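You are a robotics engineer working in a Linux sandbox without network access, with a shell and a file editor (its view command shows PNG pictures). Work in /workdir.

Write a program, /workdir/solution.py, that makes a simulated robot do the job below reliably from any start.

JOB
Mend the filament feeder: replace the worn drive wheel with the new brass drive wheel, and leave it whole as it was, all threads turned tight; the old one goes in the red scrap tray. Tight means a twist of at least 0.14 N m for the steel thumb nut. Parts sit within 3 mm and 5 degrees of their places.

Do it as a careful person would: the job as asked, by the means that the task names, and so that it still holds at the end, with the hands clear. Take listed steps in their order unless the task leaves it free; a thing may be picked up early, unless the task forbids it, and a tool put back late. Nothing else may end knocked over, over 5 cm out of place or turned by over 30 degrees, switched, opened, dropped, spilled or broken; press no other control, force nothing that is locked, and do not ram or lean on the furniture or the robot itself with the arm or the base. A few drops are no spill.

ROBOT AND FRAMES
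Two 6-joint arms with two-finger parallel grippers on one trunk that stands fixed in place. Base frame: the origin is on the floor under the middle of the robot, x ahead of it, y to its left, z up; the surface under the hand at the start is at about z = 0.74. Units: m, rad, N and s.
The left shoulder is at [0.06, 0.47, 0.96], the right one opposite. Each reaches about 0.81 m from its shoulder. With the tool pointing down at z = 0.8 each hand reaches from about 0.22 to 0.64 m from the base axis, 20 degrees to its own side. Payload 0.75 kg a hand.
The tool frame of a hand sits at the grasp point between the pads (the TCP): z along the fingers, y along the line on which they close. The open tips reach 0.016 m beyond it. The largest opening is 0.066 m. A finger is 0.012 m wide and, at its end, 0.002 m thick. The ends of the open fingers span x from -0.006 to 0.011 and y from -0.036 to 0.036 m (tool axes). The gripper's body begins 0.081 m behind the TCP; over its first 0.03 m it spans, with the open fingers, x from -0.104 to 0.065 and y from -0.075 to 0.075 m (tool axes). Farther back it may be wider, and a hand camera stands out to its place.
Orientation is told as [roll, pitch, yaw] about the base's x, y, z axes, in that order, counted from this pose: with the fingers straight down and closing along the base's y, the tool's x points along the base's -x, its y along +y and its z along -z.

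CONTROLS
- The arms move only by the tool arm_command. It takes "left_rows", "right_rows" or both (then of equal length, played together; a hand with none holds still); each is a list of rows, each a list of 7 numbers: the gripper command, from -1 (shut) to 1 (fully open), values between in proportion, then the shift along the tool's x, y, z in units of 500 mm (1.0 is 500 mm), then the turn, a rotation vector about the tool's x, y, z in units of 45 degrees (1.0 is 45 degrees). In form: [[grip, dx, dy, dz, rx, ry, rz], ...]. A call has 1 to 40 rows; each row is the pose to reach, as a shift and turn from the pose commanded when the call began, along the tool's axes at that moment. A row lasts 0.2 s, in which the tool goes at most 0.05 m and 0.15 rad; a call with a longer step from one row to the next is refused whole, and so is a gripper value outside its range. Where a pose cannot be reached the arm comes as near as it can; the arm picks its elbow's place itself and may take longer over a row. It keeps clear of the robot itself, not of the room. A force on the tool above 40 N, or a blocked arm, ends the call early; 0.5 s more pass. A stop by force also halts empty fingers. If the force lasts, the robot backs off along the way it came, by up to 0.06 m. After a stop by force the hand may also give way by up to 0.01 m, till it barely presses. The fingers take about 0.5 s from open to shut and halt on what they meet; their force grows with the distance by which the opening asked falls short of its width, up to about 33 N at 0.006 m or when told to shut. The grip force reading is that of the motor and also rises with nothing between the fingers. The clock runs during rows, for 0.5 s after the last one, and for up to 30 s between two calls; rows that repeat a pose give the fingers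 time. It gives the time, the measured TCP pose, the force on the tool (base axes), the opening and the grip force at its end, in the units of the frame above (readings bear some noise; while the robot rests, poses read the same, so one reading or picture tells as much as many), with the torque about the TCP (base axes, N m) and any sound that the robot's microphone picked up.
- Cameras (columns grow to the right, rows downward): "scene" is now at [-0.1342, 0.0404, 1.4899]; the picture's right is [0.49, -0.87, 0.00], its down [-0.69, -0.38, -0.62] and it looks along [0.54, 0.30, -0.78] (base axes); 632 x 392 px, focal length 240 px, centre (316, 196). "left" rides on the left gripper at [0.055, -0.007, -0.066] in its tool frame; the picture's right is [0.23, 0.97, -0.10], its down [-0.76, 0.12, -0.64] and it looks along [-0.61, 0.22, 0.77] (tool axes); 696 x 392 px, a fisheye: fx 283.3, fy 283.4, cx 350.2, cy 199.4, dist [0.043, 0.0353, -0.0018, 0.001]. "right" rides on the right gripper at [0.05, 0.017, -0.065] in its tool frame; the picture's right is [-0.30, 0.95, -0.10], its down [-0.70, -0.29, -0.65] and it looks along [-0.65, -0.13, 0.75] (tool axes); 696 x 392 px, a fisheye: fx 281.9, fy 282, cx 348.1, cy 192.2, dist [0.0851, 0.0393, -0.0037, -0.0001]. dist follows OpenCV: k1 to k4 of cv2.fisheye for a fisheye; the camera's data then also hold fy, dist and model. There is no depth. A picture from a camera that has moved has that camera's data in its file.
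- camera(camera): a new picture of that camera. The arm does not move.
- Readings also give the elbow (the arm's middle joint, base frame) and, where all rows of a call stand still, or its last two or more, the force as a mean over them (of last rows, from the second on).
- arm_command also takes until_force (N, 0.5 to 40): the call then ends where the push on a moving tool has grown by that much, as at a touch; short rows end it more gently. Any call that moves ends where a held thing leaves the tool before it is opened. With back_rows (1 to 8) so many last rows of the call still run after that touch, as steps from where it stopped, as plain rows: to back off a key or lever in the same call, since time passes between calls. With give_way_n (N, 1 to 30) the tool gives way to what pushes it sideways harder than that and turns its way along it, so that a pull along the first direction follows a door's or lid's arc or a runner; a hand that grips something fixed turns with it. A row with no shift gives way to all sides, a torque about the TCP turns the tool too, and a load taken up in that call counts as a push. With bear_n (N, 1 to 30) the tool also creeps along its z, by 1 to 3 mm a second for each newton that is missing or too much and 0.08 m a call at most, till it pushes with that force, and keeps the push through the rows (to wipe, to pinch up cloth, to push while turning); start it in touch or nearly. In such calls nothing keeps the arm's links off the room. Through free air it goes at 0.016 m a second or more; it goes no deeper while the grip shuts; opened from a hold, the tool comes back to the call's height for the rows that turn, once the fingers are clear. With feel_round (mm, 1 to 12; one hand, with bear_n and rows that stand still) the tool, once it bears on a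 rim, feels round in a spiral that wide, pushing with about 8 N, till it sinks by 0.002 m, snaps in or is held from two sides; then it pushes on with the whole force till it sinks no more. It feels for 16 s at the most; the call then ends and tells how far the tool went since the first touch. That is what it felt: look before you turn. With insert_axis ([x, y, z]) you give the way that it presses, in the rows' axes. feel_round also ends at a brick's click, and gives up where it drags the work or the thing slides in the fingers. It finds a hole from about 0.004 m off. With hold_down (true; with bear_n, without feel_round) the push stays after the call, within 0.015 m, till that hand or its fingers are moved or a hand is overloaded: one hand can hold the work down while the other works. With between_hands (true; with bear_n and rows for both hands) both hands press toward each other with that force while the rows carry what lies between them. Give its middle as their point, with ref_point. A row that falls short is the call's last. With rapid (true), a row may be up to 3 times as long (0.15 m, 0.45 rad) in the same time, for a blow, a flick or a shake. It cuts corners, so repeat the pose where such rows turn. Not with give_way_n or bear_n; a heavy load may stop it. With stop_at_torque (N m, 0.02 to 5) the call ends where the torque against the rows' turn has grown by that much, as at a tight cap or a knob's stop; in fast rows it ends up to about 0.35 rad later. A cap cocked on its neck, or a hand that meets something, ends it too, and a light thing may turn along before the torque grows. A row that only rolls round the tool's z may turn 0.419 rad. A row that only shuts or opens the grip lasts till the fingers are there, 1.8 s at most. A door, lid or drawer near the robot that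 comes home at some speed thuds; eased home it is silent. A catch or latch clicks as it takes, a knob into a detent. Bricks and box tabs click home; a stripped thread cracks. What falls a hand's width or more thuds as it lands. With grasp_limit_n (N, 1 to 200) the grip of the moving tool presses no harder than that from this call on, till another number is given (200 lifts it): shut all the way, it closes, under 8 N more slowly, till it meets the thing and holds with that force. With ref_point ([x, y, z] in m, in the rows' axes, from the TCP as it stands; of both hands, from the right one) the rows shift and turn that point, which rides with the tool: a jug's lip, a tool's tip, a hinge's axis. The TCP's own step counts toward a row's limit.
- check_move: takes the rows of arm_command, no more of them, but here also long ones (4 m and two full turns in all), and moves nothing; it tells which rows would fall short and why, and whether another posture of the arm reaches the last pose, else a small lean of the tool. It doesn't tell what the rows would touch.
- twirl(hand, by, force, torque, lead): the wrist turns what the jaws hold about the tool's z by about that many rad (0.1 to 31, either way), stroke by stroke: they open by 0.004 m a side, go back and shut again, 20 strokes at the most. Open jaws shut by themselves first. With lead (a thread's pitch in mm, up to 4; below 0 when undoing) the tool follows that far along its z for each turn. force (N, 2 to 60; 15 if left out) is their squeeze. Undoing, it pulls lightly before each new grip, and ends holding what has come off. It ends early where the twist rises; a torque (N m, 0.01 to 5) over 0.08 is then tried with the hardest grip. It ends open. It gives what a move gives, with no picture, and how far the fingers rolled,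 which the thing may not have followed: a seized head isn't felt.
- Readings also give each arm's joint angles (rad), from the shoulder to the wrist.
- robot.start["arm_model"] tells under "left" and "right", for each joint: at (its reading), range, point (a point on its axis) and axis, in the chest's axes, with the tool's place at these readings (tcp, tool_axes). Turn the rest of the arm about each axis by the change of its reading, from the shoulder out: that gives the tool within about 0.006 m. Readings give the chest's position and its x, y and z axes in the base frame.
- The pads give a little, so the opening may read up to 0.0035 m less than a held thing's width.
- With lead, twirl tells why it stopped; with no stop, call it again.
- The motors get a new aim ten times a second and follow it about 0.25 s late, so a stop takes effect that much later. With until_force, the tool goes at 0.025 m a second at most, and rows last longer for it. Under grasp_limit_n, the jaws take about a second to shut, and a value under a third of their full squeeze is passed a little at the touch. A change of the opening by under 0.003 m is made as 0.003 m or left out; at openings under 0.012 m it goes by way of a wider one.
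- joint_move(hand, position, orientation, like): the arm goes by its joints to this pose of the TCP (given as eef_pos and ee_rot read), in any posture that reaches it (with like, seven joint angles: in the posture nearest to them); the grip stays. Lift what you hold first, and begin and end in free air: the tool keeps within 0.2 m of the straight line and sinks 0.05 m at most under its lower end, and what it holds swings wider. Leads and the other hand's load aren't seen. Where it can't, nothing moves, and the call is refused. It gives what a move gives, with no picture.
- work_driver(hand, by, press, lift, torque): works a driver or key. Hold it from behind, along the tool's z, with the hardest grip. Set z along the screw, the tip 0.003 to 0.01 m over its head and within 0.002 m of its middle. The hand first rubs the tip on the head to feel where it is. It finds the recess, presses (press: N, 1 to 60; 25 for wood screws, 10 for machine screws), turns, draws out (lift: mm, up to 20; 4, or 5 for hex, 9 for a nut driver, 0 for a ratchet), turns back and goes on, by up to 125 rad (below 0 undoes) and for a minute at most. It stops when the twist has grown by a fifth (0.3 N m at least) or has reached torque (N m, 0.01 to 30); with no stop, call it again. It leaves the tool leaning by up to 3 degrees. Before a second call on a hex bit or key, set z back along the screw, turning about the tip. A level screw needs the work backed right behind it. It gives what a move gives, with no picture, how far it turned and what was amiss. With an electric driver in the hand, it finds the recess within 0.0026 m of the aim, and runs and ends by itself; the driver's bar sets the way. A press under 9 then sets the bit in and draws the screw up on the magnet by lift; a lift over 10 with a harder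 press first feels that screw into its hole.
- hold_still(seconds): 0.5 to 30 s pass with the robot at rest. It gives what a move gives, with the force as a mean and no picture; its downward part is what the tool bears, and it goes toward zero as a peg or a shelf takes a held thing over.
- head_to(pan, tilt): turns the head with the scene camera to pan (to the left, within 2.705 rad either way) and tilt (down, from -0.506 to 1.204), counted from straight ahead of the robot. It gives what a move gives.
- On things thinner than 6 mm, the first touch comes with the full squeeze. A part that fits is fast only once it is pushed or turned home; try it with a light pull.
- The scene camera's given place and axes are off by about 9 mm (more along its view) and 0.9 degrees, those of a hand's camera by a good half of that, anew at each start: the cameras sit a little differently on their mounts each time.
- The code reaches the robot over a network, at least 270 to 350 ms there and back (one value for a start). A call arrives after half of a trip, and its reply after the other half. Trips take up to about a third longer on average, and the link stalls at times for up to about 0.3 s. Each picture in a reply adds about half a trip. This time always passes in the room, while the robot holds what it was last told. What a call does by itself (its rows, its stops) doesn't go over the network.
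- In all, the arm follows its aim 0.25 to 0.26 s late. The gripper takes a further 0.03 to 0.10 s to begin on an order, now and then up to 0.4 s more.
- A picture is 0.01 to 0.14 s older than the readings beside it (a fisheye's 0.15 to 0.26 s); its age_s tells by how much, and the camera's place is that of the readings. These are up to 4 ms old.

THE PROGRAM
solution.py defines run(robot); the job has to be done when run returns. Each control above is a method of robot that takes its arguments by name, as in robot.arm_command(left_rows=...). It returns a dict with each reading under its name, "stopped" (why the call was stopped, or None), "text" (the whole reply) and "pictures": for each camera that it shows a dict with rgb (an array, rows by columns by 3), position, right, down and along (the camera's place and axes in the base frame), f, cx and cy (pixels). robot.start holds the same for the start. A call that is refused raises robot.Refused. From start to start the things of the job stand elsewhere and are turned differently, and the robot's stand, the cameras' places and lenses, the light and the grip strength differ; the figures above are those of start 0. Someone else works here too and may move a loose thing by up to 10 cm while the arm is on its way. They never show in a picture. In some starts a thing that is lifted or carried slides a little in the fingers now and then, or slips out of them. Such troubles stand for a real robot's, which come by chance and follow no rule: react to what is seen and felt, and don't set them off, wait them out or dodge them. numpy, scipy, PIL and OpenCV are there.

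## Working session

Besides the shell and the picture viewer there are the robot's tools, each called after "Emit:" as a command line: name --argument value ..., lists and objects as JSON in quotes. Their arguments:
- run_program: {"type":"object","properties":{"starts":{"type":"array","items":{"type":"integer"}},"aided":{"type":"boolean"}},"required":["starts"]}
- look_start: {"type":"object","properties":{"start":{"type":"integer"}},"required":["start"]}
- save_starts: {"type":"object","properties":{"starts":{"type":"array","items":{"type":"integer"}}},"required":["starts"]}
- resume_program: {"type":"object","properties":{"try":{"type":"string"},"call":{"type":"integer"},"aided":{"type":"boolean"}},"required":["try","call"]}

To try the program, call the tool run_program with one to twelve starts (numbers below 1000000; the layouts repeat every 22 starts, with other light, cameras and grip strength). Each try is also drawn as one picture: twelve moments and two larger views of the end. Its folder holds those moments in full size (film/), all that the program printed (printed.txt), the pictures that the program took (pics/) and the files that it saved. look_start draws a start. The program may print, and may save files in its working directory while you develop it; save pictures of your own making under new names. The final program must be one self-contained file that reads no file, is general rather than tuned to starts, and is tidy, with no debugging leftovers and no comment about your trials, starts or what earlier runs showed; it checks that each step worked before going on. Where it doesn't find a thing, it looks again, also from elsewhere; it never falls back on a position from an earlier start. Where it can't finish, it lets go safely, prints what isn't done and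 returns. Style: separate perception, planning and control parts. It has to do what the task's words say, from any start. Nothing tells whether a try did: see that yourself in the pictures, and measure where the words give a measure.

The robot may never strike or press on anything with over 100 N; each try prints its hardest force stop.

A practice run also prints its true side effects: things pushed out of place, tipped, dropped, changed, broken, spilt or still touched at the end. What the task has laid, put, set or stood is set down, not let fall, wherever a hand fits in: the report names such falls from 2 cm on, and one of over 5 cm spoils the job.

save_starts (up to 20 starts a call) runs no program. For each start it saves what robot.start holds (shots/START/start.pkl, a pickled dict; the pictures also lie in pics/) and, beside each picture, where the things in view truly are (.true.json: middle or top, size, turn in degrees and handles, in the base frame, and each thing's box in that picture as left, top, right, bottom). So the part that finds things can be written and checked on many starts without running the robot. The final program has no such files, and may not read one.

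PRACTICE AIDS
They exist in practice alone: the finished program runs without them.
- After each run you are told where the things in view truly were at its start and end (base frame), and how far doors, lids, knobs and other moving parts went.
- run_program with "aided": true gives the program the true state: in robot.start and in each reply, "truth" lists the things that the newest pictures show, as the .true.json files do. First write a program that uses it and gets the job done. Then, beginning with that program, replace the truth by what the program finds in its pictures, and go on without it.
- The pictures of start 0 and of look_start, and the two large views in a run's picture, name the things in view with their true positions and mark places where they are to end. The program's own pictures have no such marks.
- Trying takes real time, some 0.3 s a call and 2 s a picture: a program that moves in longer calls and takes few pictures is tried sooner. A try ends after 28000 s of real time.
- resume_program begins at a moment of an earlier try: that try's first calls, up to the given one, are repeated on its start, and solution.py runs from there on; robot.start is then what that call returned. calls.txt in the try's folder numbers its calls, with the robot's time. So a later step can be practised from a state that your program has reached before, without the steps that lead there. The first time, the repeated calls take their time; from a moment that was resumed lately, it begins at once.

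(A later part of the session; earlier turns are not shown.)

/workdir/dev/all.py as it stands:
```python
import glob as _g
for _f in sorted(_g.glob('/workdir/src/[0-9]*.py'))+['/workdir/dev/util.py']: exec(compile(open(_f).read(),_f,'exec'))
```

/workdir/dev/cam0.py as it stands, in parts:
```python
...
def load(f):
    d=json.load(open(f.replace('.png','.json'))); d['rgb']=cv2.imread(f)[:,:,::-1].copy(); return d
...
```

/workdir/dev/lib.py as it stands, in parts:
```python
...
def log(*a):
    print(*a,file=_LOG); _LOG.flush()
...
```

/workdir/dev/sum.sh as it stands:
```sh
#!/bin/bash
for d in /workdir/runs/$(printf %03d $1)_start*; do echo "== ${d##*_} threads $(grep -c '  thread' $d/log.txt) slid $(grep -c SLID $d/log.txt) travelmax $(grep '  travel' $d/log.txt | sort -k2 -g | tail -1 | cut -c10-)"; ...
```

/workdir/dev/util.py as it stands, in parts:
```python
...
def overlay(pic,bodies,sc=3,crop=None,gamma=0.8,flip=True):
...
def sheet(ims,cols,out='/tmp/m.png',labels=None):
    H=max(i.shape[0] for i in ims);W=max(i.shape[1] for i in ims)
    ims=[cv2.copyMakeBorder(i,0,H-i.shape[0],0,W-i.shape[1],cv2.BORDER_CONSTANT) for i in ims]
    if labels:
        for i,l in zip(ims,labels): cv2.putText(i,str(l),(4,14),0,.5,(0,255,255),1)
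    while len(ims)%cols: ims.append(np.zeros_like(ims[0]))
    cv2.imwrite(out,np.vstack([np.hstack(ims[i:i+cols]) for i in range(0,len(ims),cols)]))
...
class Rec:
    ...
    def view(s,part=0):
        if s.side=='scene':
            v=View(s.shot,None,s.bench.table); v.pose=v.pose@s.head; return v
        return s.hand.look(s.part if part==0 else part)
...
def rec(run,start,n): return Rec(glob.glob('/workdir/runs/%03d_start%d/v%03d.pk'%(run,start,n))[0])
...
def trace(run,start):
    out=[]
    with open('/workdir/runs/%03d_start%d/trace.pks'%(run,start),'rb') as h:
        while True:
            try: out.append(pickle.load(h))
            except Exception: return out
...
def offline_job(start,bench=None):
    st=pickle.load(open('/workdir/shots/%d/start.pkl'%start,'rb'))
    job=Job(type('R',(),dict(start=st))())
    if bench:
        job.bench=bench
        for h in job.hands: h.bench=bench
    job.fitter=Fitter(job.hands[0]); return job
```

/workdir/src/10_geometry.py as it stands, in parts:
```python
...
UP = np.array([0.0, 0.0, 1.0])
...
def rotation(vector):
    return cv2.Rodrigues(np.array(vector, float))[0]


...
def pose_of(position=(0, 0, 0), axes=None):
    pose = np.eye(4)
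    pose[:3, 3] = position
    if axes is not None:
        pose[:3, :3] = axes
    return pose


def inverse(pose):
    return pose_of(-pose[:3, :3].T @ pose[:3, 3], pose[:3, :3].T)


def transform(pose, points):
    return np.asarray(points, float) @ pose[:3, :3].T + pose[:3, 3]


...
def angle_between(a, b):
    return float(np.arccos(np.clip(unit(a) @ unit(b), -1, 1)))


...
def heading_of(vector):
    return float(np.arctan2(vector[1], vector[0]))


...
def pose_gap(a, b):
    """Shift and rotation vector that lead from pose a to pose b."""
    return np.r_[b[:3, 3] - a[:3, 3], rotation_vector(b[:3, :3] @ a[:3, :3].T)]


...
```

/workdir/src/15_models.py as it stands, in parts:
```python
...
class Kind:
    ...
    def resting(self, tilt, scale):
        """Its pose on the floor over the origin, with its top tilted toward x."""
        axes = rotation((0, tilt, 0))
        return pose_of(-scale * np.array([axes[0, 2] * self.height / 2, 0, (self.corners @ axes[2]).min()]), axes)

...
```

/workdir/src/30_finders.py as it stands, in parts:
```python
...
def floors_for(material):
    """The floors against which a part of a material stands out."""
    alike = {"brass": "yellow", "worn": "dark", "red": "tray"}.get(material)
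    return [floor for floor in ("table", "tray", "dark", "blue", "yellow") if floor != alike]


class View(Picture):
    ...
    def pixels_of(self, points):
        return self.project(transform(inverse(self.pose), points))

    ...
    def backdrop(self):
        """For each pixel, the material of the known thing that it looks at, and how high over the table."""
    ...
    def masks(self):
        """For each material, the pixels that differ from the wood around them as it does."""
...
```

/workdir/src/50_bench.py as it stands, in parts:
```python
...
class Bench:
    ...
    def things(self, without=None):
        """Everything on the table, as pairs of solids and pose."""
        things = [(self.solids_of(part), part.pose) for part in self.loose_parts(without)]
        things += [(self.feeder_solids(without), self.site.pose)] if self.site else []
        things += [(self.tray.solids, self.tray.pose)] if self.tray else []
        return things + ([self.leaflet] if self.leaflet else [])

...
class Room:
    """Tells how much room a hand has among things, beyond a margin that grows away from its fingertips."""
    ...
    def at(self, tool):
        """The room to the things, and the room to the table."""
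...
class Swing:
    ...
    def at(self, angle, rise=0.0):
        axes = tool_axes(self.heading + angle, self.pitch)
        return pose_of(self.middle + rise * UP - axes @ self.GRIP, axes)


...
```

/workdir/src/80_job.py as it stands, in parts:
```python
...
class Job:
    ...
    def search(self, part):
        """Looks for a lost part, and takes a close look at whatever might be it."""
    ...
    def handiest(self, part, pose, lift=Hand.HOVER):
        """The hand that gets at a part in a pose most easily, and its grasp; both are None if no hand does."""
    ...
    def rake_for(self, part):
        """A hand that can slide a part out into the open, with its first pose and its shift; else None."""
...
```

```bash
cd /workdir && dev/sum.sh 32; grep -c DROPPED runs/032*/log.txt; grep -H '  rake' runs/032*/log.txt | cut -c1-170
```

```text
== start0 threads 0 slid 1 travelmax 9.0
    lay_aside['worndrive  row 11 the held thing left the tool call 203
    regain['worndrive  the worn drive wheel is nowhere to be seen call 518
    regain['worndrive  row 5 the force on the tool changed by as much as was asked; the commanded pose now lies on the row's line,
    regain['worndrive  row 6 (right hand): the arm was blocked call 687
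    regain['worndrive GAVE UP worn drive wheel
== start10 threads 0 slid 0 travelmax 10.0
    lay_aside['cover']call  row 9 the held thing left the tool call 248
    lay_aside['whitegear']  row 17 the held thing left the tool call 277
    lay_aside['worndrive  row 7 the held thing left the tool call 307
    drop['cover']call  no hand gets at the cover call 591
    drop['cover']call  no hand gets at the cover call 599
    drop['cover']call  no hand gets at the cover call 605
    drop['cover']call GAVE UP cover
    regain['redhand  no hand gets at the red hand wheel call 621
    regain['redhand  no hand gets at the red hand wheel call 627
    regain['redhand  no hand gets at the red hand wheel call 633
    regain['redhand GAVE UP red hand wheel
    regain['whitegear']  the white gear is nowhere to be seen call 765
    regain['whitegear']  the white gear is nowhere to be seen call 855
    regain['whitegear']  the white gear is nowhere to be seen call 951
    regain['whitegear'] GAVE UP white gear
    regain['worndrive  no hand gets at the worn drive wheel call 973
    regain['worndrive  no hand gets at the worn drive wheel call 997
    regain['worndrive  no hand gets at the worn drive wheel call 1033
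    regain['worndrive GAVE UP worn drive wheel
== start13 threads 0 slid 0 travelmax 5.8
    regain['thumbnut']  row 7 the held thing left the tool call 535
    regain['brassdrive  row 7 the held thing left the tool call 725
== start4 threads 0 slid 1 travelmax 10.4
    lay_aside['cover']call  row 18 the held thing left the tool call 171
    regain['thumbnut']  the thumb nut is nowhere to be seen call 369
    regain['thumbnut']  the thumb nut is nowhere to be seen call 478
    regain['thumbnut']  the thumb nut is nowhere to be seen call 581
    regain['thumbnut'] GAVE UP thumb nut
    regain['worndrive  no hand gets at the worn drive wheel call 847
    regain['worndrive  no hand gets at the worn drive wheel call 853
    regain['worndrive  no hand gets at the worn drive wheel call 898
    regain['worndrive GAVE UP worn drive wheel
== start7 threads 0 slid 3 travelmax 5.9
    lay_aside['whitegear']  row 17 the held thing left the tool call 246
== start8 threads 0 slid 0 travelmax 5.4
    regain['redhand  the red hand wheel is nowhere to be seen call 243
    regain['redhand  the red hand wheel is nowhere to be seen call 292
    regain['redhand  the red hand wheel is nowhere to be seen call 339
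    regain['redhand GAVE UP red hand wheel
    regain['worndrive  no hand gets at the worn drive wheel call 489
    regain['worndrive  no hand gets at the worn drive wheel call 500
    regain['worndrive  no hand gets at the worn drive wheel call 521
    regain['worndrive GAVE UP worn drive wheel
runs/032_start0/log.txt:11
runs/032_start10/log.txt:10
runs/032_start13/log.txt:12
runs/032_start4/log.txt:11
runs/032_start7/log.txt:12
runs/032_start8/log.txt:10
runs/032_start0/log.txt:  rake [ 0.13  0.69 -6.33] [-0.6  0.   1.1] [  0. -65.   0.] lean 0.25 at [-10.3    0.     9.71]
runs/032_start10/log.txt:  rake [ 0.68  0.6  -3.36] [ 1.5 -0.4  2.7] [ 0. 65.  0.] lean 0.25 at [-9.87 -0.    9.3 ]
runs/032_start4/log.txt:  rake [ 0.37 -0.13 -2.23] [-1.   1.   5.8] [-65.  -0.   0.] lean 0.00 at [-14.09   0.     6.73]
runs/032_start4/log.txt:  rake [0.89 2.29 2.68] [ 0.5 -0.2  3.3] [-56.29  32.5    0.  ] lean 0.50 at [-14.09  -0.     6.71]
runs/032_start7/log.txt:  rake [ 0.51 -0.69 -4.26] [-6.6 -2.9  3.6] [-32.5  -56.29   0.  ] lean 0.75 at [-8.43  0.   -4.72]
runs/032_start8/log.txt:  rake [ 2.99 -1.04  0.61] [-0.6  0.8  7.9] [-56.29 -32.5    0.  ] lean 0.00 at [-9.59  0.    7.68]
runs/032_start8/log.txt:  rake [ 1.68 -1.18  0.31] [-0.7  2.3  8.5] [-65.  -0.   0.] lean 0.00 at [9.59 0.   7.68]
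```

```bash
cd /workdir && cat dev/ctx.sh; f(){ awk -v a="$2" -v b="$3" '/^STEP|look|MISHAP/{match($0,/call [0-9]+/); c=substr($0,RSTART+5,RLENGTH-5)+0} c>=a&&c<=b' runs/032_start$1/log.txt | grep -v -E 'travel|settle|maybe \[\]' | tr -s ' ' | cut -c1-170; }; f 4 800 900 | head -60
```

```text
#!/bin/bash
# ctx.sh run start pattern before after [max]
grep -v "settle\|stroke\|  feeder\|STOPPED\|  jump\|  travel" /workdir/runs/$(printf %03d $1)_start$2/log.txt | grep -m${6:-9} -B$4 -A$5 "$3" | sed 's/stopped in row/row/; s/; the commanded pose is now the measured one//; s/array//g; s/(left hand): //' | tr -s ' ' | cut -c1-170
STEP drop ['white gear'] call 800
 fetch loose tilt 0.00 lean 0.00
 look 212 left call 804 t 2153 true [396. 168. 742.] tilt 0
 cand *[396. 168. 733.] t0 s0.71/79 e1.85 | [396. 168. 733.] t0 s0.77/88 e1.80 | [404. 170. 751.] t146 s0.50/67 e1.23
 closing white gear [-0.48 -0.19 -0.51] lean 0.00 roll 2.14 slack 149
 gripped white gear gap 33.5 [-0.67 0.1 -0.48]
DROPPED white gear [396. 168. 793.]
STEP regain ['white gear'] call 810
 look 213 left call 812 t 2176 true [402. 164. 742.] tilt 0
 maybe [[400.0, 164.0, 734.0]]
 look 214 left call 814 t 2179 true [402. 164. 742.] tilt 0
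 cand [402. 164. 733.] t0 s0.84/84 e1.89 | [395. 163. 751.] t146 s0.59/66 e1.38 | [395. 163. 751.] t146 s0.56/63 e1.36
 fetch loose tilt 0.00 lean 0.00
 look 215 left call 817 t 2190 true [402. 164. 742.] tilt 0
 cand *[402. 163. 733.] t0 s0.78/90 e1.93 | [402. 164. 733.] t0 s0.80/92 e1.83 | [402. 164. 751.] t146 s0.39/37 e1.26
 closing white gear [-0.28 0.17 -0.13] lean 0.00 roll 2.13 slack 142
 gripped white gear gap 33.5 [ 0.16 0.03 -0.12]
 look 216 left call 826 t 2207 true [397. 168. 775.] tilt 1
 hold [ 0.2 -0. 0.5 3.6 -6.9 -1. ] [2. 1.54 1.86 1.86 1.88 1.27] 
 down [ 0.7 -0.41 -0.8 ] [ 1.5 -0.3 5.2]
STEP drop ['worn drive wheel'] call 830
 fetch loose tilt 0.00 lean 0.00
 look 217 left call 833 t 2225 true [412. 70. 745.] tilt 0
 cand *[414. 70. 734.] t0 s0.95/77 e2.04 | [414. 70. 734.] t0 s0.97/78 e1.93 | [413. 71. 756.] t180 s0.47/39 e1.22
 closing worn drive wheel [-0.17 -0.43 0.45] lean 0.00 roll 0.19 slack 64
 gripped worn drive wheel gap 12.4 [-0.28 -0.54 0.45]
DROPPED worn drive wheel [504. 231. 884.]
STEP regain ['worn drive wheel'] call 841
 look 218 left call 843 t 2248 true [575. 218. 743.] tilt 90
 maybe [[569.0, 221.0, 734.0], [536.0, 200.0, 734.0]]
 look 219 left call 845 t 2255 true [575. 218. 743.] tilt 90
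 cand [499. 155. 806.] t99 s0.58/21 e1.13 | [576. 207. 744.] t99 s0.67/16 e0.96 | [580. 210. 734.] t0 s0.55/27 e0.92
 look 220 left call 847 t 2260 true [575. 218. 743.] tilt 90
 cand [571. 230. 744.] t99 s0.76/32 e1.34 | [580. 211. 744.] t99 s0.74/25 e1.20 | [577. 230. 744.] t99 s0.68/23 e1.12
 fetch loose tilt 1.72 lean 0.70
MISHAP no hand gets at the worn drive wheel call 847
STEP regain ['worn drive wheel'] call 849
 look 221 left call 851 t 2270 true [575. 218. 743.] tilt 90
 maybe [[523.0, 123.0, 734.0], [513.0, 155.0, 796.0], [532.0, 179.0, 734.0], [519.0, 197.0, 796.0], [572.0, 218.0, 734.0]]
 look 222 left call 853 t 2276 true [575. 218. 743.] tilt 90
 cand [571. 231. 744.] t99 s0.91/31 e1.32 | [580. 212. 744.] t99 s0.68/23 e1.11 | [529. 182. 744.] t99 s0.35/8 e0.98
 fetch loose tilt 1.72 lean 0.70
MISHAP no hand gets at the worn drive wheel call 853
STEP regain ['worn drive wheel'] call 855
 look 223 left call 857 t 2288 true [575. 218. 743.] tilt 90
 maybe [[522.0, 117.0, 734.0], [512.0, 151.0, 796.0], [532.0, 187.0, 734.0], [519.0, 203.0, 796.0], [573.0, 218.0, 734.0]]
 look 224 left call 859 t 2295 true [575. 218. 743.] tilt 90
 cand [576. 232. 744.] t99 s0.74/26 e1.10 | [579. 217. 734.] t0 s0.63/32 e1.08 | [581. 212. 744.] t99 s0.69/24 e1.07
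 look 225 left call 862 t 2309 true [575. 218. 743.] tilt 90
 cand [517. 150. 797.] t99 s0.60/25 e1.28 | [521. 156. 806.] t99 s0.58/38 e1.27 | [518. 151. 797.] t99 s0.54/22 e1.23
 look 226 left call 864 t 2314 true [575. 218. 743.] tilt 90
 cand [510. 148. 786.] t0 s0.39/26 e1.13 | [512. 151. 809.] t180 s0.38/28 e1.10 | [510. 140. 797.] t99 s0.58/18 e1.08
 look 227 left call 866 t 2322 true [575. 218. 743.] tilt 90
 cand [569. 215. 744.] t99 s0.68/21 e1.15 | [572. 231. 744.] t99 s0.75/21 e1.12 | [575. 208. 744.] t99 s0.68/19 e1.09
 look 228 scene call 869 t 2328 
 maybe [[217.0, -122.0, 734.0], [453.0, 675.0, 734.0], [505.0, 180.0, 795.0], [215.0, -262.0, 734.0], [214.0, -402.0, 734.0], [214.0, -544.0, 734.0], [445.0, 147.0, 734.0
 look 229 left call 871 t 2334 true [575. 218. 743.] tilt 90
 cand [572. 229. 744.] t99 s0.85/23 e1.16 | [572. 229. 744.] t99 s0.86/18 e1.10 | [577. 210. 744.] t99 s0.77/17 e1.09
 look 230 left call 873 t 2339 
 cand 
```

```bash
cd /workdir && cat > dev/rng.sh <<'E'
#!/bin/bash
# rng.sh run start call_lo call_hi
awk -v a="$3" -v b="$4" '/^STEP|look|MISHAP/{match($0,/call [0-9]+/); c=substr($0,RSTART+5,RLENGTH-5)+0} c>=a&&c<=b' /workdir/runs/$(printf %03d $1)_start$2/log.txt | grep -v -E 'travel|settle|maybe \[\]|STOPPED|jump|cand $' | sed 's/\.0\([],]\)/\1/g' | tr -s ' ' | cut -c1-150
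E
chmod +x dev/rng.sh; dev/rng.sh 32 8 480 490 | head -14; echo; dev/rng.sh 32 10 964 974 | head -14; echo; grep -n "DROPPED worn" runs/032_start0/log.txt; dev/ctx.sh 32 0 "DROPPED worn" 0 9 1;echo; dev/ctx.sh 32 8 "DROPPED red" 0 7 1; echo;  dev/rng.sh 32 10 583 592;  dev/rng.sh 32 10 616 622
```

```text
 look 111 left call 480 t 1200 
 maybe [[548, 198, 746], [518, 217, 806], [556, 143, 746], [528, 171, 798]]
 look 112 left call 482 t 1207 
 cand [535. 178. 808.] t99 s0.61/19 e1.17 | [530. 183. 820.] t180 s0.46/24 e1.07 | [535. 177. 808.] t99 s0.52/13 e1.05
 look 113 left call 484 t 1215 
 cand [521. 194. 808.] t99 s0.79/27 e1.29 | [530. 170. 816.] t99 s0.34/13 e0.98 | [520. 165. 828.] t180 s0.35/25 e0.91
 look 114 left call 486 t 1221 
 cand [520. 196. 816.] t99 s0.83/24 e1.40 | [520. 196. 816.] t99 s0.80/24 e1.37 | [513. 205. 828.] t180 s0.50/27 e1.10
 fetch loose tilt 1.72 lean 0.70
 look 115 left call 489 t 1227 
 cand [522. 194. 808.] t99 s0.97/28 e1.43 | *[519. 194. 816.] t99 s0.69/22 e1.27 | [518. 195. 816.] t99 s0.75/24 e1.21
 fetch loose tilt 1.72 lean 0.70
MISHAP no hand gets at the worn drive wheel call 489

STEP regain ['worn drive wheel'] call 965
 look 223 left call 967 t 2442 true [628. 101. 754.] tilt 67
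 maybe [[559, 139, 742], [539, 167, 801], [627, 104, 742], [554, 59, 742], [535, 107, 802], [644, -545, 742]]
 look 224 left call 969 t 2448 true [628. 101. 754.] tilt 67
 cand [544. 101. 804.] t99 s0.62/26 e1.27 | [547. 106. 812.] t99 s0.61/36 e1.27 | [544. 101. 804.] t99 s0.52/24 e1.18
 look 225 left call 971 t 2452 true [628. 101. 754.] tilt 67
 cand [535. 97. 795.] t0 s0.51/33 e1.20 | [537. 95. 816.] t180 s0.53/36 e1.19 | [543. 96. 804.] t99 s0.49/21 e1.17
 look 226 left call 973 t 2461 true [628. 101. 754.] tilt 67
 cand [622. 98. 752.] t99 s0.87/40 e1.36 | [622. 98. 752.] t99 s0.77/34 e1.19 | [632. 100. 743.] t0 s0.50/26 e1.05
 fetch loose tilt 1.72 lean 0.70
MISHAP no hand gets at the worn drive wheel call 973

347:DROPPED worn drive wheel [332. 216. 801.]
DROPPED worn drive wheel [332. 216. 801.]
STEP regain ['worn drive wheel'] call 350
 look 56 left call 352 t 785 true [367. 184. 751.] tilt 180
 maybe [[365.0, 185.0, 740.0], [791.0, 652.0, 740.0]]
 look 57 left call 354 t 788 true [367. 184. 751.] tilt 180
 cand 
 look 58 left call 357 t 800 
 cand [813. 670. 740.] t0 s0.26/11 e0.83 | [809. 659. 751.] t99 s0.24/7 e0.79 | [806. 684. 751.] t99 s0.29/9 e0.79
 look 59 scene call 359 t 806 
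 maybe [[440.0, 676.0, 740.0], [215.0, 52.0, 740.0], [435.0, 220.0, 789.0], [431.0, 219.0, 794.0], [213.0, 235.0, 740.0], [536.0, 176.0, 740.0], [490.0, 164.0, 792.0], [4

DROPPED red hand wheel [511. 233. 896.]
STEP regain ['red hand wheel'] call 190
 look 27 scene call 192 t 466 
 maybe []
 look 28 left call 194 t 470 
 maybe []
 look 29 left call 196 t 474 
 maybe [[393.0, 60.0, 746.0]]

 look 89 left call 587 t 1348 true [396. 280. 787.] tilt 1
 hold [-0. 0.2 -0.2 -1.9 -4.3 0.4] [2.19 1.35 1.99 2. 1.98 2.01] 
 down [1.67 0.61 0.65] [-1.5 1.6 11. ]
STEP drop ['cover'] call 591
 fetch loose tilt 0.00 lean 0.00
MISHAP no hand gets at the cover call 591
STEP regain ['red hand wheel'] call 617
 look 95 left call 619 t 1444 true [603. -2. 749.] tilt 180
 maybe [[602, -3, 742]]
 look 96 left call 621 t 1448 true [603. -2. 749.] tilt 180
 cand [601. -2. 756.] t180 s1.00/60 e1.90 | [602. -3. 743.] t0 s0.94/47 e1.68 | [601. -2. 756.] t90 s0.78/38 e1.47
 fetch loose tilt 3.14 lean 0.70
MISHAP no hand gets at the red hand wheel call 621
```

```bash
cd /workdir && cat > /tmp/a.py <<'E'
exec(open('dev/all.py').read())
ims=[];L=[(4,220),(8,114),(10,226),(0,57),(10,96),(8,28)]
for s,n in L:
    r=rec(32,s,n); v=r.view(); ims.append(overlay(v,[],1))
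sheet(ims,2,labels=L)
E
python /tmp/a.py; grep -h "true" runs/032_start8/log.txt | sed -n '20,60p' | awk '{print $2,$5,$8,$9,$10,$11,$12,$13,$14}' | tr '\n' ';' | cut -c1-1500; grep -n DROPPED runs/032_start8/log.txt | head -5
```

```text
181:DROPPED red hand wheel [511. 233. 896.]
405:DROPPED thumb nut [412. 184. 825.]
477:DROPPED white gear [502. 260. 896.]
537:DROPPED worn drive wheel [505. 251. 896.]
613:DROPPED brass drive wheel [480. 227. 896.]
```

View /tmp/m.png

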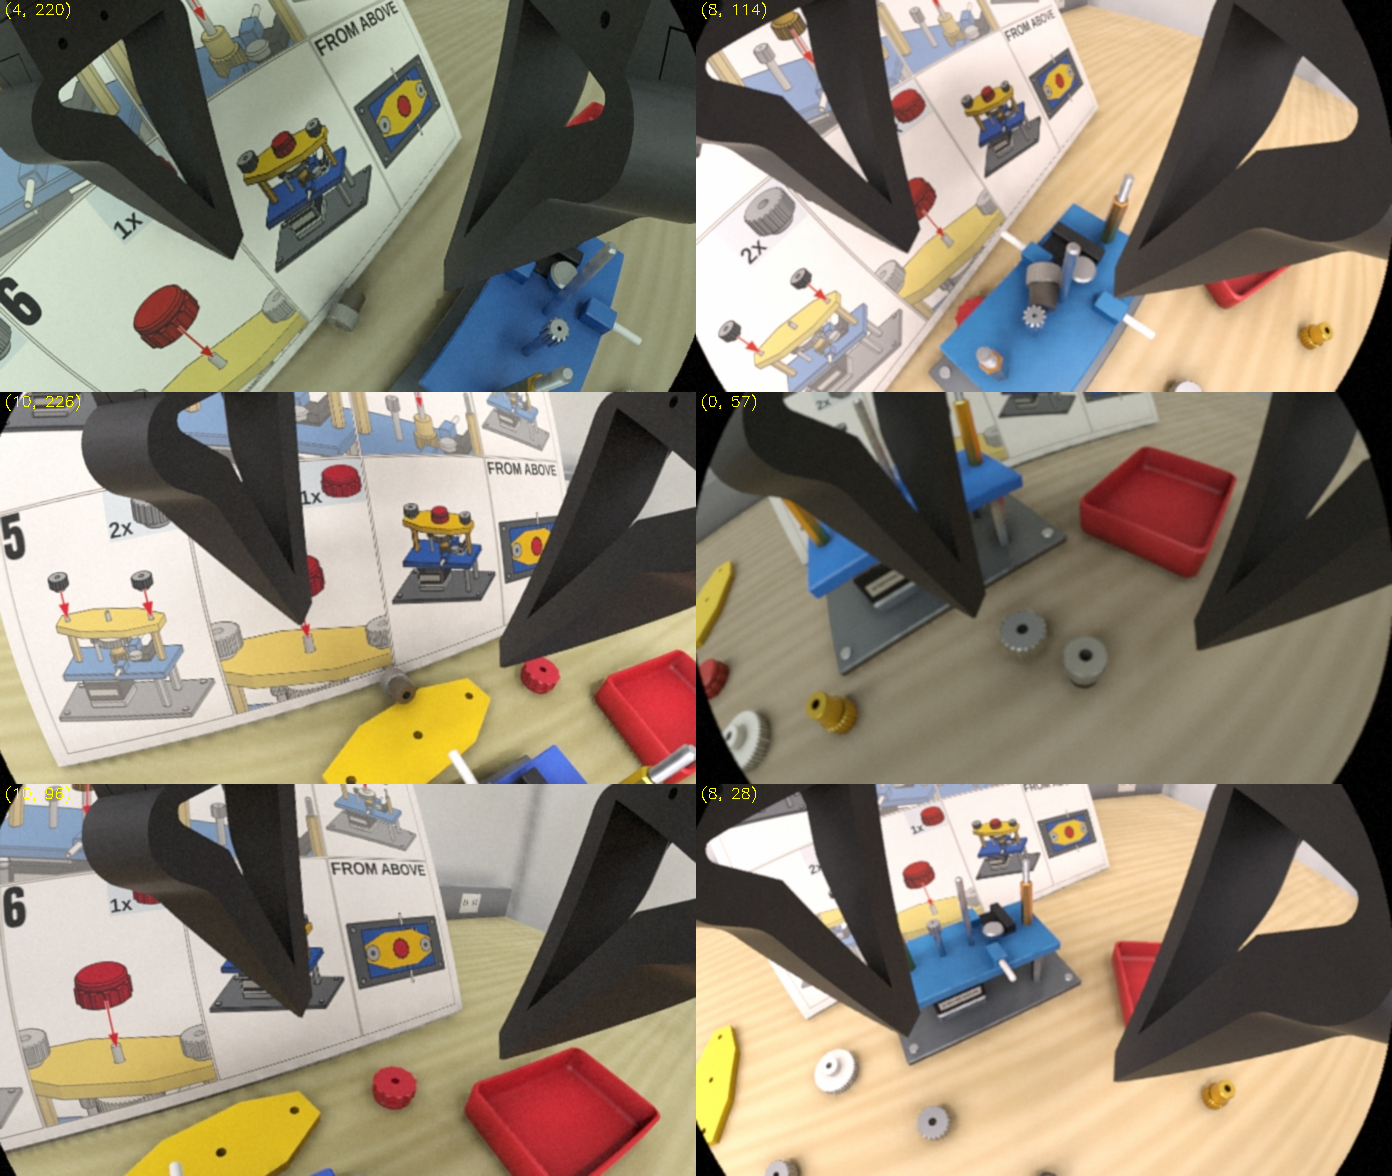

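```bash
cd /workdir && cat src/15_models.py; cat dev/gmap.py
```

```text
# ======================================================================================
# Models of the feeder, its parts and the hand. The feeder and its parts share one scale,
# which is measured; a part's origin is the middle of its underside.
# ======================================================================================

USUAL_SCALE, USUAL_TABLE = 0.97, 740.0
STUD, PIN_TOP = 48.0, 110.0
FINGERTIP, WIDEST = 16.0, 66.0


def bore(*faces, at=(0, 0)):
    """The dark mouths of a hole in faces at the given heights."""
    return [cylinder(2.7, (z - 0.05, z + 0.05), "hole", at) for z in faces]


def tube(near, far):
    angles = np.arange(8) * np.pi / 4
    rings = [np.c_[10 + 2 * np.cos(angles), np.full(8, y), 59 - 2 * np.sin(angles)] for y in sorted((near, far))]
    return Solid(*rings, "white")


def scaled(solids, scale, shift=(0, 0, 0), traced=True):
    return [Solid(*np.split((solid.corners + shift) * scale, 2), solid.material, solid.traced and traced)
            for solid in solids]


class Kind:
    """A kind of part, known by the colour of its first solid.

    While it stands upright, the jaws take it at its waist and no lower than its hem. They may close
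    on any of its widths. On a level floor it comes to rest at one of its tilts.
    """

    def __init__(self, name, solids, widths, waist, hem=1.0, tilts=(0.0,)):
        self.name, self.solids, self.widths, self.waist, self.hem, self.tilts = name, solids, widths, waist, hem, tilts
        self.material, self.is_round = solids[0].material, len(tilts) > 1
        self.corners = np.vstack([solid.corners for solid in solids if solid.material != "hole"])
        self.height, self.radius = self.corners[:, 2].max(), np.hypot(*self.corners[:, :2].T).max()

    def resting(self, tilt, scale):
        """Its pose on the floor over the origin, with its top tilted toward x."""
        axes = rotation((0, tilt, 0))
        return pose_of(-scale * np.array([axes[0, 2] * self.height / 2, 0, (self.corners @ axes[2]).min()]), axes)

    def nearest_tilt(self, pose):
        return min(self.tilts, key=lambda tilt: abs(tilt - tilt_of(pose)))

    def spins_freely(self, tilt):
        return self.is_round and abs(np.sin(tilt)) < 0.1


def drive_wheel(name, material):
    solids = [cylinder(9.0, (1, 9.5), material), cylinder((8.0, 9.0), (0, 1), material),
              cylinder(6.8, (9.5, 21.8), material), cylinder((6.8, 6.2), (21.8, 22.6), material), *bore(0, 22.6)]
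    return Kind(name, solids, (14.0, 18.0), 16.0, 11.0, (0.0, 1.72, np.pi))


NEW_WHEEL = drive_wheel("brass drive wheel", "brass")
WORN_WHEEL = drive_wheel("worn drive wheel", "worn")
GEAR = Kind("white gear", [cylinder(17.8, (1.5, 8.8), "white"), cylinder((16.3, 17.8), (0, 1.5), "white"),
                           cylinder(6.5, (8.8, 16.6), "white"), *bore(0, 16.6)],
            (34.5,), 5.2, tilts=(0.0, np.pi / 2, 2.55, np.pi))
NUT = Kind("thumb nut", [cylinder((10.35, 9.9), (13.6, 14.4), "steel"), cylinder(10.35, (4.5, 13.6), "knurl"),
                         cylinder(6.0, (0, 4.5), "knurl"), *bore(0, 14.4)],
           (21.0,), 8.0, tilts=(0.0, 0.82, np.pi / 2, np.pi))
KNOB = Kind("red hand wheel", [cylinder(13.45, (0, 12.4), "red"), cylinder(14.2, (1.3, 8.7), "red"),
                               cylinder((13.45, 12.6), (12.4, 13.6), "red"), *bore(0)],
            (27.5,), 6.0, tilts=(0.0, np.pi / 2, np.pi))
COVER_OUTLINE = [(59, -11), (59, 11), (25, 25), (-25, 25), (-59, 11), (-59, -11), (-25, -25), (25, -25)]
COVER = Kind("cover", [prism(COVER_OUTLINE, 0, 8, "yellow")] + [bore(8, at=(u, 0))[0] for u in (-STUD, 0, STUD)],
             (50.0,), 4.7, 0.5)

FRAME = [box((-80, 80), (-42, 42), (0, 5), "dark"), box((-59.6, 59.6), (-31.8, 31.8), (46, 54), "blue"),
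         box((-44, -1), (-21, 21), (5, 46), "motor", False), cylinder(2.5, (54, PIN_TOP), "pin", traced=False),
         cylinder(5.5, (54, 85), "pin", (-23, 0), False), box((10, 38), (-14, 14), (54, 66), "idler", False)]
for side in (-1, 1):
    FRAME += [cylinder(4.0, (54, 93), "post", (side * STUD, 0)), tube(side * 32, side * 50),
              cylinder(2.5, (93, PIN_TOP), "pin", (side * STUD, 0), False),
              box((5, 15), sorted((side * 16, side * 32)), (54, 63), "blue")]


class Tray:
    FLOOR, RIM = 4.0, 28.0

    def __init__(self, pose, size):
        self.pose, self.size = pose, size
        x, y = size / 2
        self.solids = [box(sorted((side * x, side * (x - 4))), (-y, y), (0, self.RIM), "red") for side in (1, -1)]
        self.solids += [box((-x, x), sorted((side * y, side * (y - 4))), (0, self.RIM), "red") for side in (1, -1)]
        self.solids += [box((-x, x), (-y, y), (0, self.FLOOR), "tray")]

    def holds(self, point):
        return bool((np.abs(transform(inverse(self.pose), point)[:2]) < self.size / 2 - 5).all())


def leaflet_solids(right, left):
    def ring(front, back, z):
        return np.array([(front, right, z), (back, right, z), (back, left, z), (front, left, z)])

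    return [Solid(ring(-8, 220, 0), ring(120, 160, 295), "paper", False)]


def finger_solids(gap):
    def ring(side, left, right, inner, outer, z):
        corners = np.array([(left, inner, z), (right, inner, z), (right, outer, z), (left, outer, z)])
        return ((corners + (0, gap / 2, 0)) * (1, side, 1))[::side]

    solids = []
    for side in (1, -1):
        solids += [Solid(ring(side, -12.2, 14.1, 2.84, 14.84, -14), ring(side, -1.9, 8.0, 0, 1.6, FINGERTIP), "finger"),
                   Solid(ring(side, -32, 28, 3, 33, -52), ring(side, -12.7, 14.6, 2.5, 15.8, -13), "finger", False)]
    return solids


def block_points(low, high, step):
    """Points on a tapering block whose ends are given as (x from, x to, y from, y to, z)."""
    points, layers = [], int(np.ceil(abs(high[4] - low[4]) / step))
    for layer, (x0, x1, y0, y1, z) in enumerate(np.linspace(low, high, layers + 1)):
        xs, ys = (np.linspace(a, b, int(np.ceil((b - a) / step)) + 1) for a, b in ((x0, x1), (y0, y1)))
        points += [(x, y, z) for x in xs for y in ys if layer in (0, layers) or x in (x0, x1) or y in (y0, y1)]
    return np.array(points)


FINGER_POINTS = np.vstack([block_points((-3, 9, 0, 2, FINGERTIP), (-13, 15, 2, 15, -14), 5),
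                           block_points((-13, 15, 2, 15, -14), (-28, 28, 3, 27, -52), 8)])
BODY_POINTS = np.vstack([block_points((-24, 24, -75, 75, -62), (-24, 24, -75, 75, -95), 10),
                         block_points((-106, -40, -24, 24, -81), (-106, -40, -24, 24, -135), 12),
                         block_points((-35, 35, -35, 35, -95), (-55, 55, -55, 55, -230), 35)])
TRUNK = ([box((-300, 178), (-650, 650), (0, 885), "trunk")], np.eye(4))
CAMERA_POINTS = block_points((-12, 18, -13, 13, 7), (-12, 18, -13, 13, -18), 8)


def hand_points(gap, camera):
    finger = FINGER_POINTS + (0, gap / 2, 0)
    return np.vstack([finger, finger * (1, -1, 1), BODY_POINTS, CAMERA_POINTS + camera])
exec(open('dev/all.py').read())
import time
r=rec(28,1,31); b=r.bench; job=offline_job(1,b)
for q in b.parts: q.place='lost'
p=getattr(b,sys.argv[1]) if sys.argv[1]!='nut' else b.nuts[0]; tilt=float(sys.argv[2]); rng=np.random.default_rng(0); t0=time.time()
for x in range(650,380,-20):
    s=''
    for y in range(330,-100,-25):
        pose=pose_of((x,y,b.table),rotation(rng.uniform(0,6.3)*UP))@p.kind.resting(tilt,b.scale)
        if Room(b.things(),b.table,transform(pose,p.kind.corners*b.scale)).at(np.eye(4))[0]<-1: s+=' '; continue
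        try:
            h,g=job.handiest(p,pose); s+=h.side[0].upper() if abs(g.hold[1,2])>.01 or angle_between(g.tool[:3,2],-UP)>.71 else h.side[0]
        except Mishap: s+='#'
    print(x,s)
print(time.time()-t0)
```

```bash
cd /workdir && cat > dev/slips.py <<'E'
import glob,re,sys,numpy as np
for f in sorted(sum([glob.glob('runs/%s_start*/log.txt'%g) for g in sys.argv[1:]],[])):
    L=open(f).read().splitlines(); W=[l for l in L if l.startswith('TRUE')]
    W=np.array(re.search(r'\[(.*?)\]',W[0]).group(1).split(),float) if W else np.zeros(3); step=''
    for i,l in enumerate(L):
        if l.startswith('STEP'): step=l[5:].split(' call')[0]
        if l.startswith('MISHAP') and ('left the tool' in l or 'slipped' in l):
            t=''
            for m in L[i+1:i+120]:
                if m.startswith('  look') and 'true' in m:
                    t=' | '.join('%s t%s'%((np.array(a.split(),float)-W).round().astype(int),b) for a,b in re.findall(r'true \[(.*?)\] tilt (\d+)',m)); break
            print(f[5:-8],step,re.search(r'row \d+|slipped',l).group(0),t)
E
python dev/slips.py '0*'
cat > dev/gmap.py <<'E'
exec(open('dev/all.py').read())
import time
run,start,n=map(int,sys.argv[1:4])
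r=rec(run,start,n); b=r.bench; job=offline_job(start,b)
for q in b.parts: q.place='lost'
p=getattr(b,sys.argv[4]) if sys.argv[4]!='nut' else b.nuts[0]; tilt=float(sys.argv[5]); rng=np.random.default_rng(0); t0=time.time()
fx,fy=b.site.pose[:2,3]
for x in range(140,-70,-20):
    s=''
    for y in range(160,-170,-32):
        pose=pose_of((fx+x,fy+y,b.table),rotation(rng.uniform(0,6.3)*UP if p.kind.is_round else rng.uniform(1.2,2)*UP))@p.kind.resting(tilt,b.scale)
        if Room(b.things(),b.table,transform(pose,p.kind.corners*b.scale)).at(np.eye(4))[0]<-1: s+=' '; continue
        h,g=job.handiest(p,pose); p.pose=pose
        if h: s+=h.side[0].upper() if abs(g.hold[1,2])>.01 or angle_between(g.tool[:3,2],-UP)>.71 else h.side[0]
        else: s+='~' if job.rake_for(p) else '#'
    print('%4d'%x,s)
print(time.time()-t0)
E
(python dev/gmap.py 32 10 96 knob 0 > /tmp/g1 & python dev/gmap.py 32 10 96 cover 0 > /tmp/g2; wait); paste /tmp/g1 /tmp/g2
```

```text
021_start1 scrap ['worn drive wheel'] row 17 [-119 -161    8] t99
021_start10 lay_aside ['thumb nut'] row 1 [-65 133   5] t0 | [  5 -45 105] t0
021_start10 lay_aside ['thumb nut'] row 4 [-65 133   5] t0 | [ 169 -312    5] t180
021_start10 lay_aside ['thumb nut'] row 3 [-65 133   5] t0 | [ 169 -312    5] t180
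021_start10 lay_aside ['thumb nut'] row 4 [-65 133   5] t0 | [ 169 -312    5] t180
021_start11 lay_aside ['thumb nut'] row 10 [-155   61    5] t0 | [ 70 -49   9] t90
021_start11 lay_aside ['thumb nut'] row 4 [-155   61    5] t0 | [ 70 -49   9] t90
021_start11 lay_aside ['thumb nut'] row 7 
021_start3 lay_aside ['thumb nut'] row 14 [-159   60    8] t0 | [ -4 -53 108] t0
021_start3 lay_aside ['thumb nut'] row 9 [-159   60    8] t0 | [ 29 -92  12] t101
021_start6 install ['cover'] row 6 [ 32 184   3] t0
021_start6 install ['cover'] row 6 [ 34 183   3] t0
021_start6 install ['cover'] row 5 [ 42 187   3] t0
021_start6 install ['cover'] row 20 [ -3   3 102] t69
021_start7 lay_aside ['thumb nut'] row 3 
021_start7 lay_aside ['thumb nut'] row 6 
021_start9 lay_aside ['thumb nut'] row 4 [-103   24    5] t0 | [  52 -155    5] t180
021_start9 lay_aside ['thumb nut'] row 4 [-103   24    5] t0 | [  52 -155    5] t180
021_start9 lay_aside ['thumb nut'] row 4 [-103   24    5] t0 | [  52 -155    5] t180
025_start7 install ['cover'] row 7 [-63 214   6] t0
025_start9 install ['brass drive wheel'] row 5 [-161    4    6] t99
025_start9 install ['cover'] row 5 [ 11 187   2] t0
028_start10 install ['cover'] row 5 [ 29 286   3] t0
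028_start13 lay_aside ['cover'] row 24 [-43 187   4] t0
028_start13 install ['thumb nut'] row 3 [ -8  42 101] t0 | [-117 -144    6] t0
028_start17 install ['thumb nut'] row 3 [ -1  44 101] t0 | [-48 190   7] t0
028_start17 install ['thumb nut'] row 5 [ -1  44 101] t0 | [-48 190   7] t0
028_start17 install ['thumb nut'] row 3 
028_start6 install ['thumb nut'] row 3 [ -2  48 100] t0 | [ 27 167   6] t0
028_start6 install ['thumb nut'] row 3 [ -2  48 100] t0 | [ 27 167   6] t0
029_start0 install ['cover'] row 6 [110 244   4] t0
029_start1 install ['thumb nut'] row 3 [ -1  48 105] t0 | [  3 -44 105] t0
029_start1 install ['thumb nut'] row 1 [ -1  48 105] t0 | [  3 -44 105] t0
029_start13 install ['thumb nut'] row 3 [ -8  42 101] t0 | [ -2 -48 101] t0
029_start4 install ['thumb nut'] row 6 [ -3  48 108] t0 | [-223   11    8] t180
029_start6 lay_aside ['thumb nut'] row 21 [-84   8   6] t0 | [  7 184   6] t180
029_start7 install ['brass drive wheel'] row 6 [-245   -9   13] t0
029_start8 install ['thumb nut'] row 1 [ -4  45 103] t0 | [-96  65   6] t0
029_start9 install ['thumb nut'] row 2 [-1 45 99] t0
030_start4 lay_aside ['cover'] row 9 [49 93  8] t172
030_start9 scrap ['worn drive wheel'] row 14 [-102 -153    8] t0
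031_start0 lay_aside ['cover'] row 27 [122 246   5] t0
031_start7 lay_aside ['red hand wheel'] row 6 [-63 196   9] t0
032_start0 lay_aside ['worn drive wheel'] row 11 [-129   31   11] t0
032_start10 lay_aside ['cover'] row 9 [ 85 -17   2] t0
032_start10 lay_aside ['white gear'] row 17 [ 30 177   6] t0
032_start10 lay_aside ['worn drive wheel'] row 7 [ 38 176   7] t90
032_start13 regain ['thumb nut'] row 7 [-121  -52   10] t90 | [-118 -144    6] t0
032_start13 regain ['brass drive wheel'] row 7 [-89 256  10] t0
032_start4 lay_aside ['cover'] row 18 [-153  107    5] t0
032_start7 lay_aside ['white gear'] row 17 [-104  115   10] t180
 140            	 140            
 120          #R	 120            
 100   ll#####RR	 100       ####~
  80 llll#####rR	  80 ~~L~~######
  60 llll####Rr 	  60 lll~~####R#
  40 lll     r~ 	  40 lll   #~~~~
  20 lll     rR 	  20 ll     ~  ~
   0 lll     rL 	   0 ll  ## ~  ~
 -20 lll     rl 	 -20 ll    #~rl~
 -40 lll     llr	 -40 lll   ~RR~~
 -60 llllllllllr	 -60 lll~~~~Lrr~
25.525800466537476	31.919791221618652
```

```bash
cd /workdir && cat > /tmp/a.py <<'E'
exec(open('dev/all.py').read())
for run,s in ((32,10),(30,4),(31,0),(32,4),(32,7),(31,7),(32,0)):
    tr=trace(run,s); W=rec(run,s,20).site[0]
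    for i,t in enumerate(tr):
        if t['stopped'] and 'left the tool' in t['stopped']:
            import re
            row=int(re.search(r'row (\d+)',t['stopped']).group(1)); A=t['aims']
            p=lambda a:(a[:3,3]-W[:3,3]).round().astype(int).tolist()
            k=max(j for j in range(i) if tr[j]['gap']>tr[i-1]['gap']+4)
            print(run,s,t['call'],'gap %.0f'%tr[i-1]['gap'],'row',row,'/',len(A),'from',p(A[0]),'at',p(A[row-2]),'to',p(A[-1]),'dt %.1f'%(t['t']-tr[k+1]['t']),'turn %.2f'%np.linalg.norm(pose_gap(A[0],A[-1])[3:]))
E
python /tmp/a.py
```

```text
32 10 248 gap 47 row 9 / 9 from [4, -4, 147] at [4, -4, 165] to [2, -3, 154] dt 5.4 turn 0.01
32 10 277 gap 32 row 17 / 18 from [4, -3, 170] at [23, 175, 56] to [27, 171, 64] dt 10.2 turn 0.71
32 10 307 gap 16 row 7 / 12 from [6, 173, 59] at [5, 171, 45] to [5, 170, 28] dt 15.8 turn 0.02
30 4 177 gap 49 row 9 / 33 from [5, -4, 168] at [22, 76, 169] to [-7, 300, 58] dt 8.3 turn 2.03
31 0 165 gap 49 row 27 / 32 from [8, -5, 171] at [130, 247, 117] to [124, 244, 65] dt 11.9 turn 1.44
32 4 171 gap 49 row 18 / 21 from [7, -6, 169] at [-152, 108, 64] to [-150, 104, 55] dt 10.0 turn 0.99
32 7 246 gap 31 row 17 / 19 from [4, -4, 169] at [-86, 103, 53] to [-84, 99, 60] dt 9.5 turn 0.14
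31 7 52 gap 25 row 6 / 12 from [-74, 183, 47] at [-73, 183, 35] to [-73, 183, 16] dt 11.6 turn 0.01
32 0 203 gap 13 row 11 / 12 from [-127, 36, 58] at [-126, 38, 32] to [-126, 39, 26] dt 15.5 turn 0.01
```

```bash
cd /workdir && cat > /tmp/a.py <<'E'
exec(open('dev/all.py').read())
# leaflet accuracy
for d in sorted(glob.glob('runs/03*_start*')):
    fs=sorted(glob.glob(d+'/v*.pk'))[12:40]
    for f in fs:
        x=pickle.load(open(f,'rb')); t=[t for t in x['truth'] or [] if t['name']=='leaflet']
        if t and x['leaflet'] and x['W'] is not None:
            t=t[0]; c=transform(x['site'][0]@inverse(x['W']),1000*np.array(t['centre'])); l=transform(inverse(x['leaflet'][1]),c)
            print(d[5:],l.round(),np.round(t['size'],3),'yaw err %.0f'%(np.degrees(heading_of(x['leaflet'][1][:3,0]))-90-t['yaw']),x['leaflet'][0][[0,2],1].round(),'gap',transform(inverse(x['leaflet'][1]),x['site'][0][:3,3])[0].round()); break
ims=[]
for s,n in ((0,57),(4,220),(10,226)):
    r=rec(32,s,n); v=r.view(); im=overlay(v,[],1)
    m=(v.masks['worn'][::-1,::-1]*255).astype(np.uint8); f=((~np.isin(v.backdrop[0],floors_for('worn')))[::-1,::-1]*160).astype(np.uint8)
    ims+=[im,np.dstack([f,f*0,m])]
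sheet(ims,2)
E
python /tmp/a.py
```

```text
030_start1 [ 92. 188. 140.] [0.45 0.2  0.28] yaw err -0 [-38. 433.] gap -169.0
030_start12 [ 82. 216. 123.] [0.39 0.18 0.24] yaw err -1 [ 18. 435.] gap -131.0
030_start13 [ 83. 355. 132.] [0.42 0.19 0.27] yaw err 1 [145. 603.] gap -79.0
030_start17 [ 92.  73. 141.] [0.45 0.21 0.28] yaw err -1 [-161.  319.] gap -108.0
030_start4 [ 87. 177. 129.] [0.41 0.19 0.26] yaw err -2 [-34. 404.] gap -106.0
030_start5 [ 84.  54. 131.] [0.41 0.19 0.26] yaw err 2 [-150.   72.] gap -187.0
030_start6 [ 92. -12. 138.] [0.44 0.2  0.28] yaw err 2 [-240.  233.] gap -166.0
030_start9 [ 87. 184. 126.] [0.4  0.18 0.25] yaw err -1 [-16. 411.] gap -118.0
031_start0 [ 86. 109. 131.] [0.41 0.19 0.26] yaw err 0 [-110.  339.] gap -90.0
031_start2 [ 79. 223. 123.] [0.39 0.18 0.25] yaw err -1 [ 28. 444.] gap -142.0
031_start4 [ 87. 170. 129.] [0.41 0.19 0.26] yaw err -1 [-38. 394.] gap -107.0
031_start6 [ 93. -10. 138.] [0.44 0.2  0.28] yaw err 2 [-240.  230.] gap -165.0
031_start7 [ 88.   1. 132.] [0.42 0.19 0.26] yaw err 0 [-224.  232.] gap -76.0
031_start8 [ 81.  10. 125.] [0.4  0.18 0.25] yaw err 1 [-202.  225.] gap -74.0
032_start0 [ 86. 102. 131.] [0.41 0.19 0.26] yaw err 1 [-112.  329.] gap -89.0
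032_start10 [ 90.  38. 137.] [0.43 0.2  0.27] yaw err -1 [-190.  278.] gap -131.0
032_start13 [ 82. 354. 132.] [0.42 0.19 0.27] yaw err 1 [147. 607.] gap -81.0
032_start4 [ 88. 176. 129.] [0.41 0.19 0.26] yaw err -2 [-33. 401.] gap -106.0
032_start7 [ 89.   8. 132.] [0.42 0.19 0.26] yaw err -0 [-218.  238.] gap -75.0
032_start8 [ 81.  10. 125.] [0.4  0.18 0.25] yaw err 1 [-196.  227.] gap -75.0
```

View /tmp/m.png

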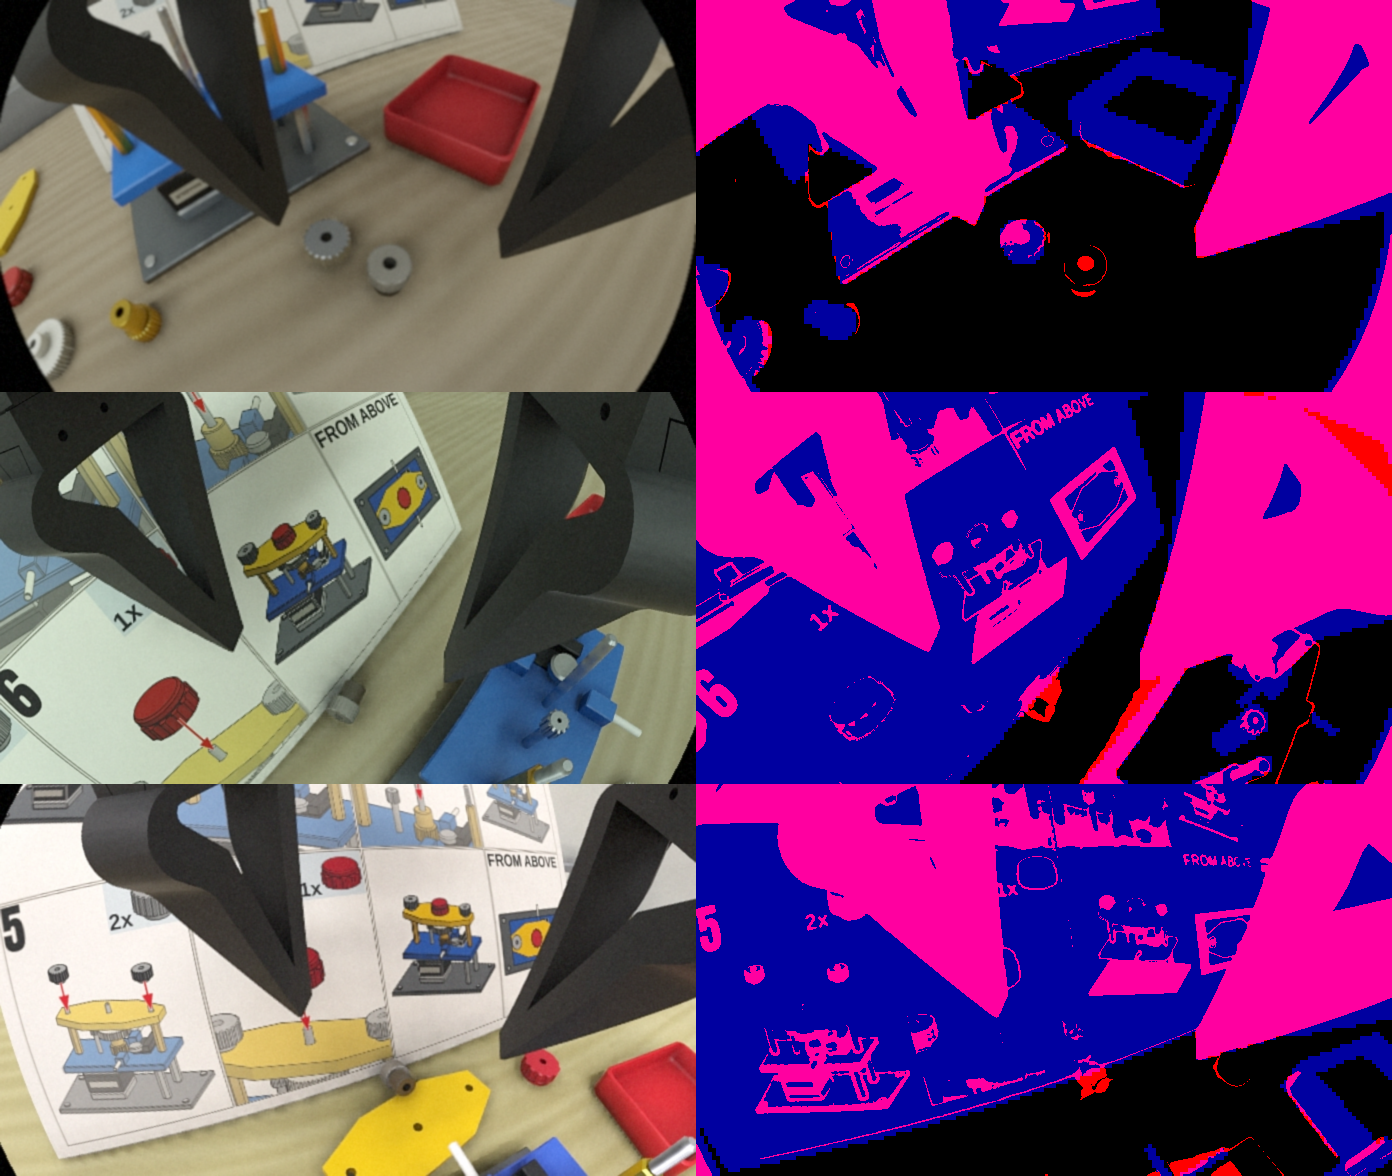

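```bash
cd /workdir && cat > /tmp/a.py <<'E'
exec(open('dev/all.py').read())
ims=[]
for run,s,n in ((32,4,228),(32,8,27),(32,0,59),(32,10,96),(32,4,220),(32,8,28)):
    r=rec(run,s,n); v=r.view(); im=overlay(v,[],1,flip=False); S,P=r.bench.leaflet; ys=S[0].corners[[0,2],1]
    H={4:260,8:250,0:260,10:270}[s]
    for slope,c in ((0.43,(0,0,255)),(0.7,(0,200,0))):
        for y in ys:
            for z in np.linspace(0,H,14):
                p=v.pixels_of(transform(P,np.array([slope*z,y,z])))
                if np.abs(p).max()<2000: cv2.circle(im,tuple(p.round().astype(int).tolist()),2,c,-1)
    ims.append(im if r.side=='scene' else im[::-1,::-1].copy())
    if r.side=='scene': ims[-1]=cv2.resize(im[40:236,100:448],None,fx=2,fy=2)
sheet(ims,2)
E
python /tmp/a.py
```

```text
(no output)
```

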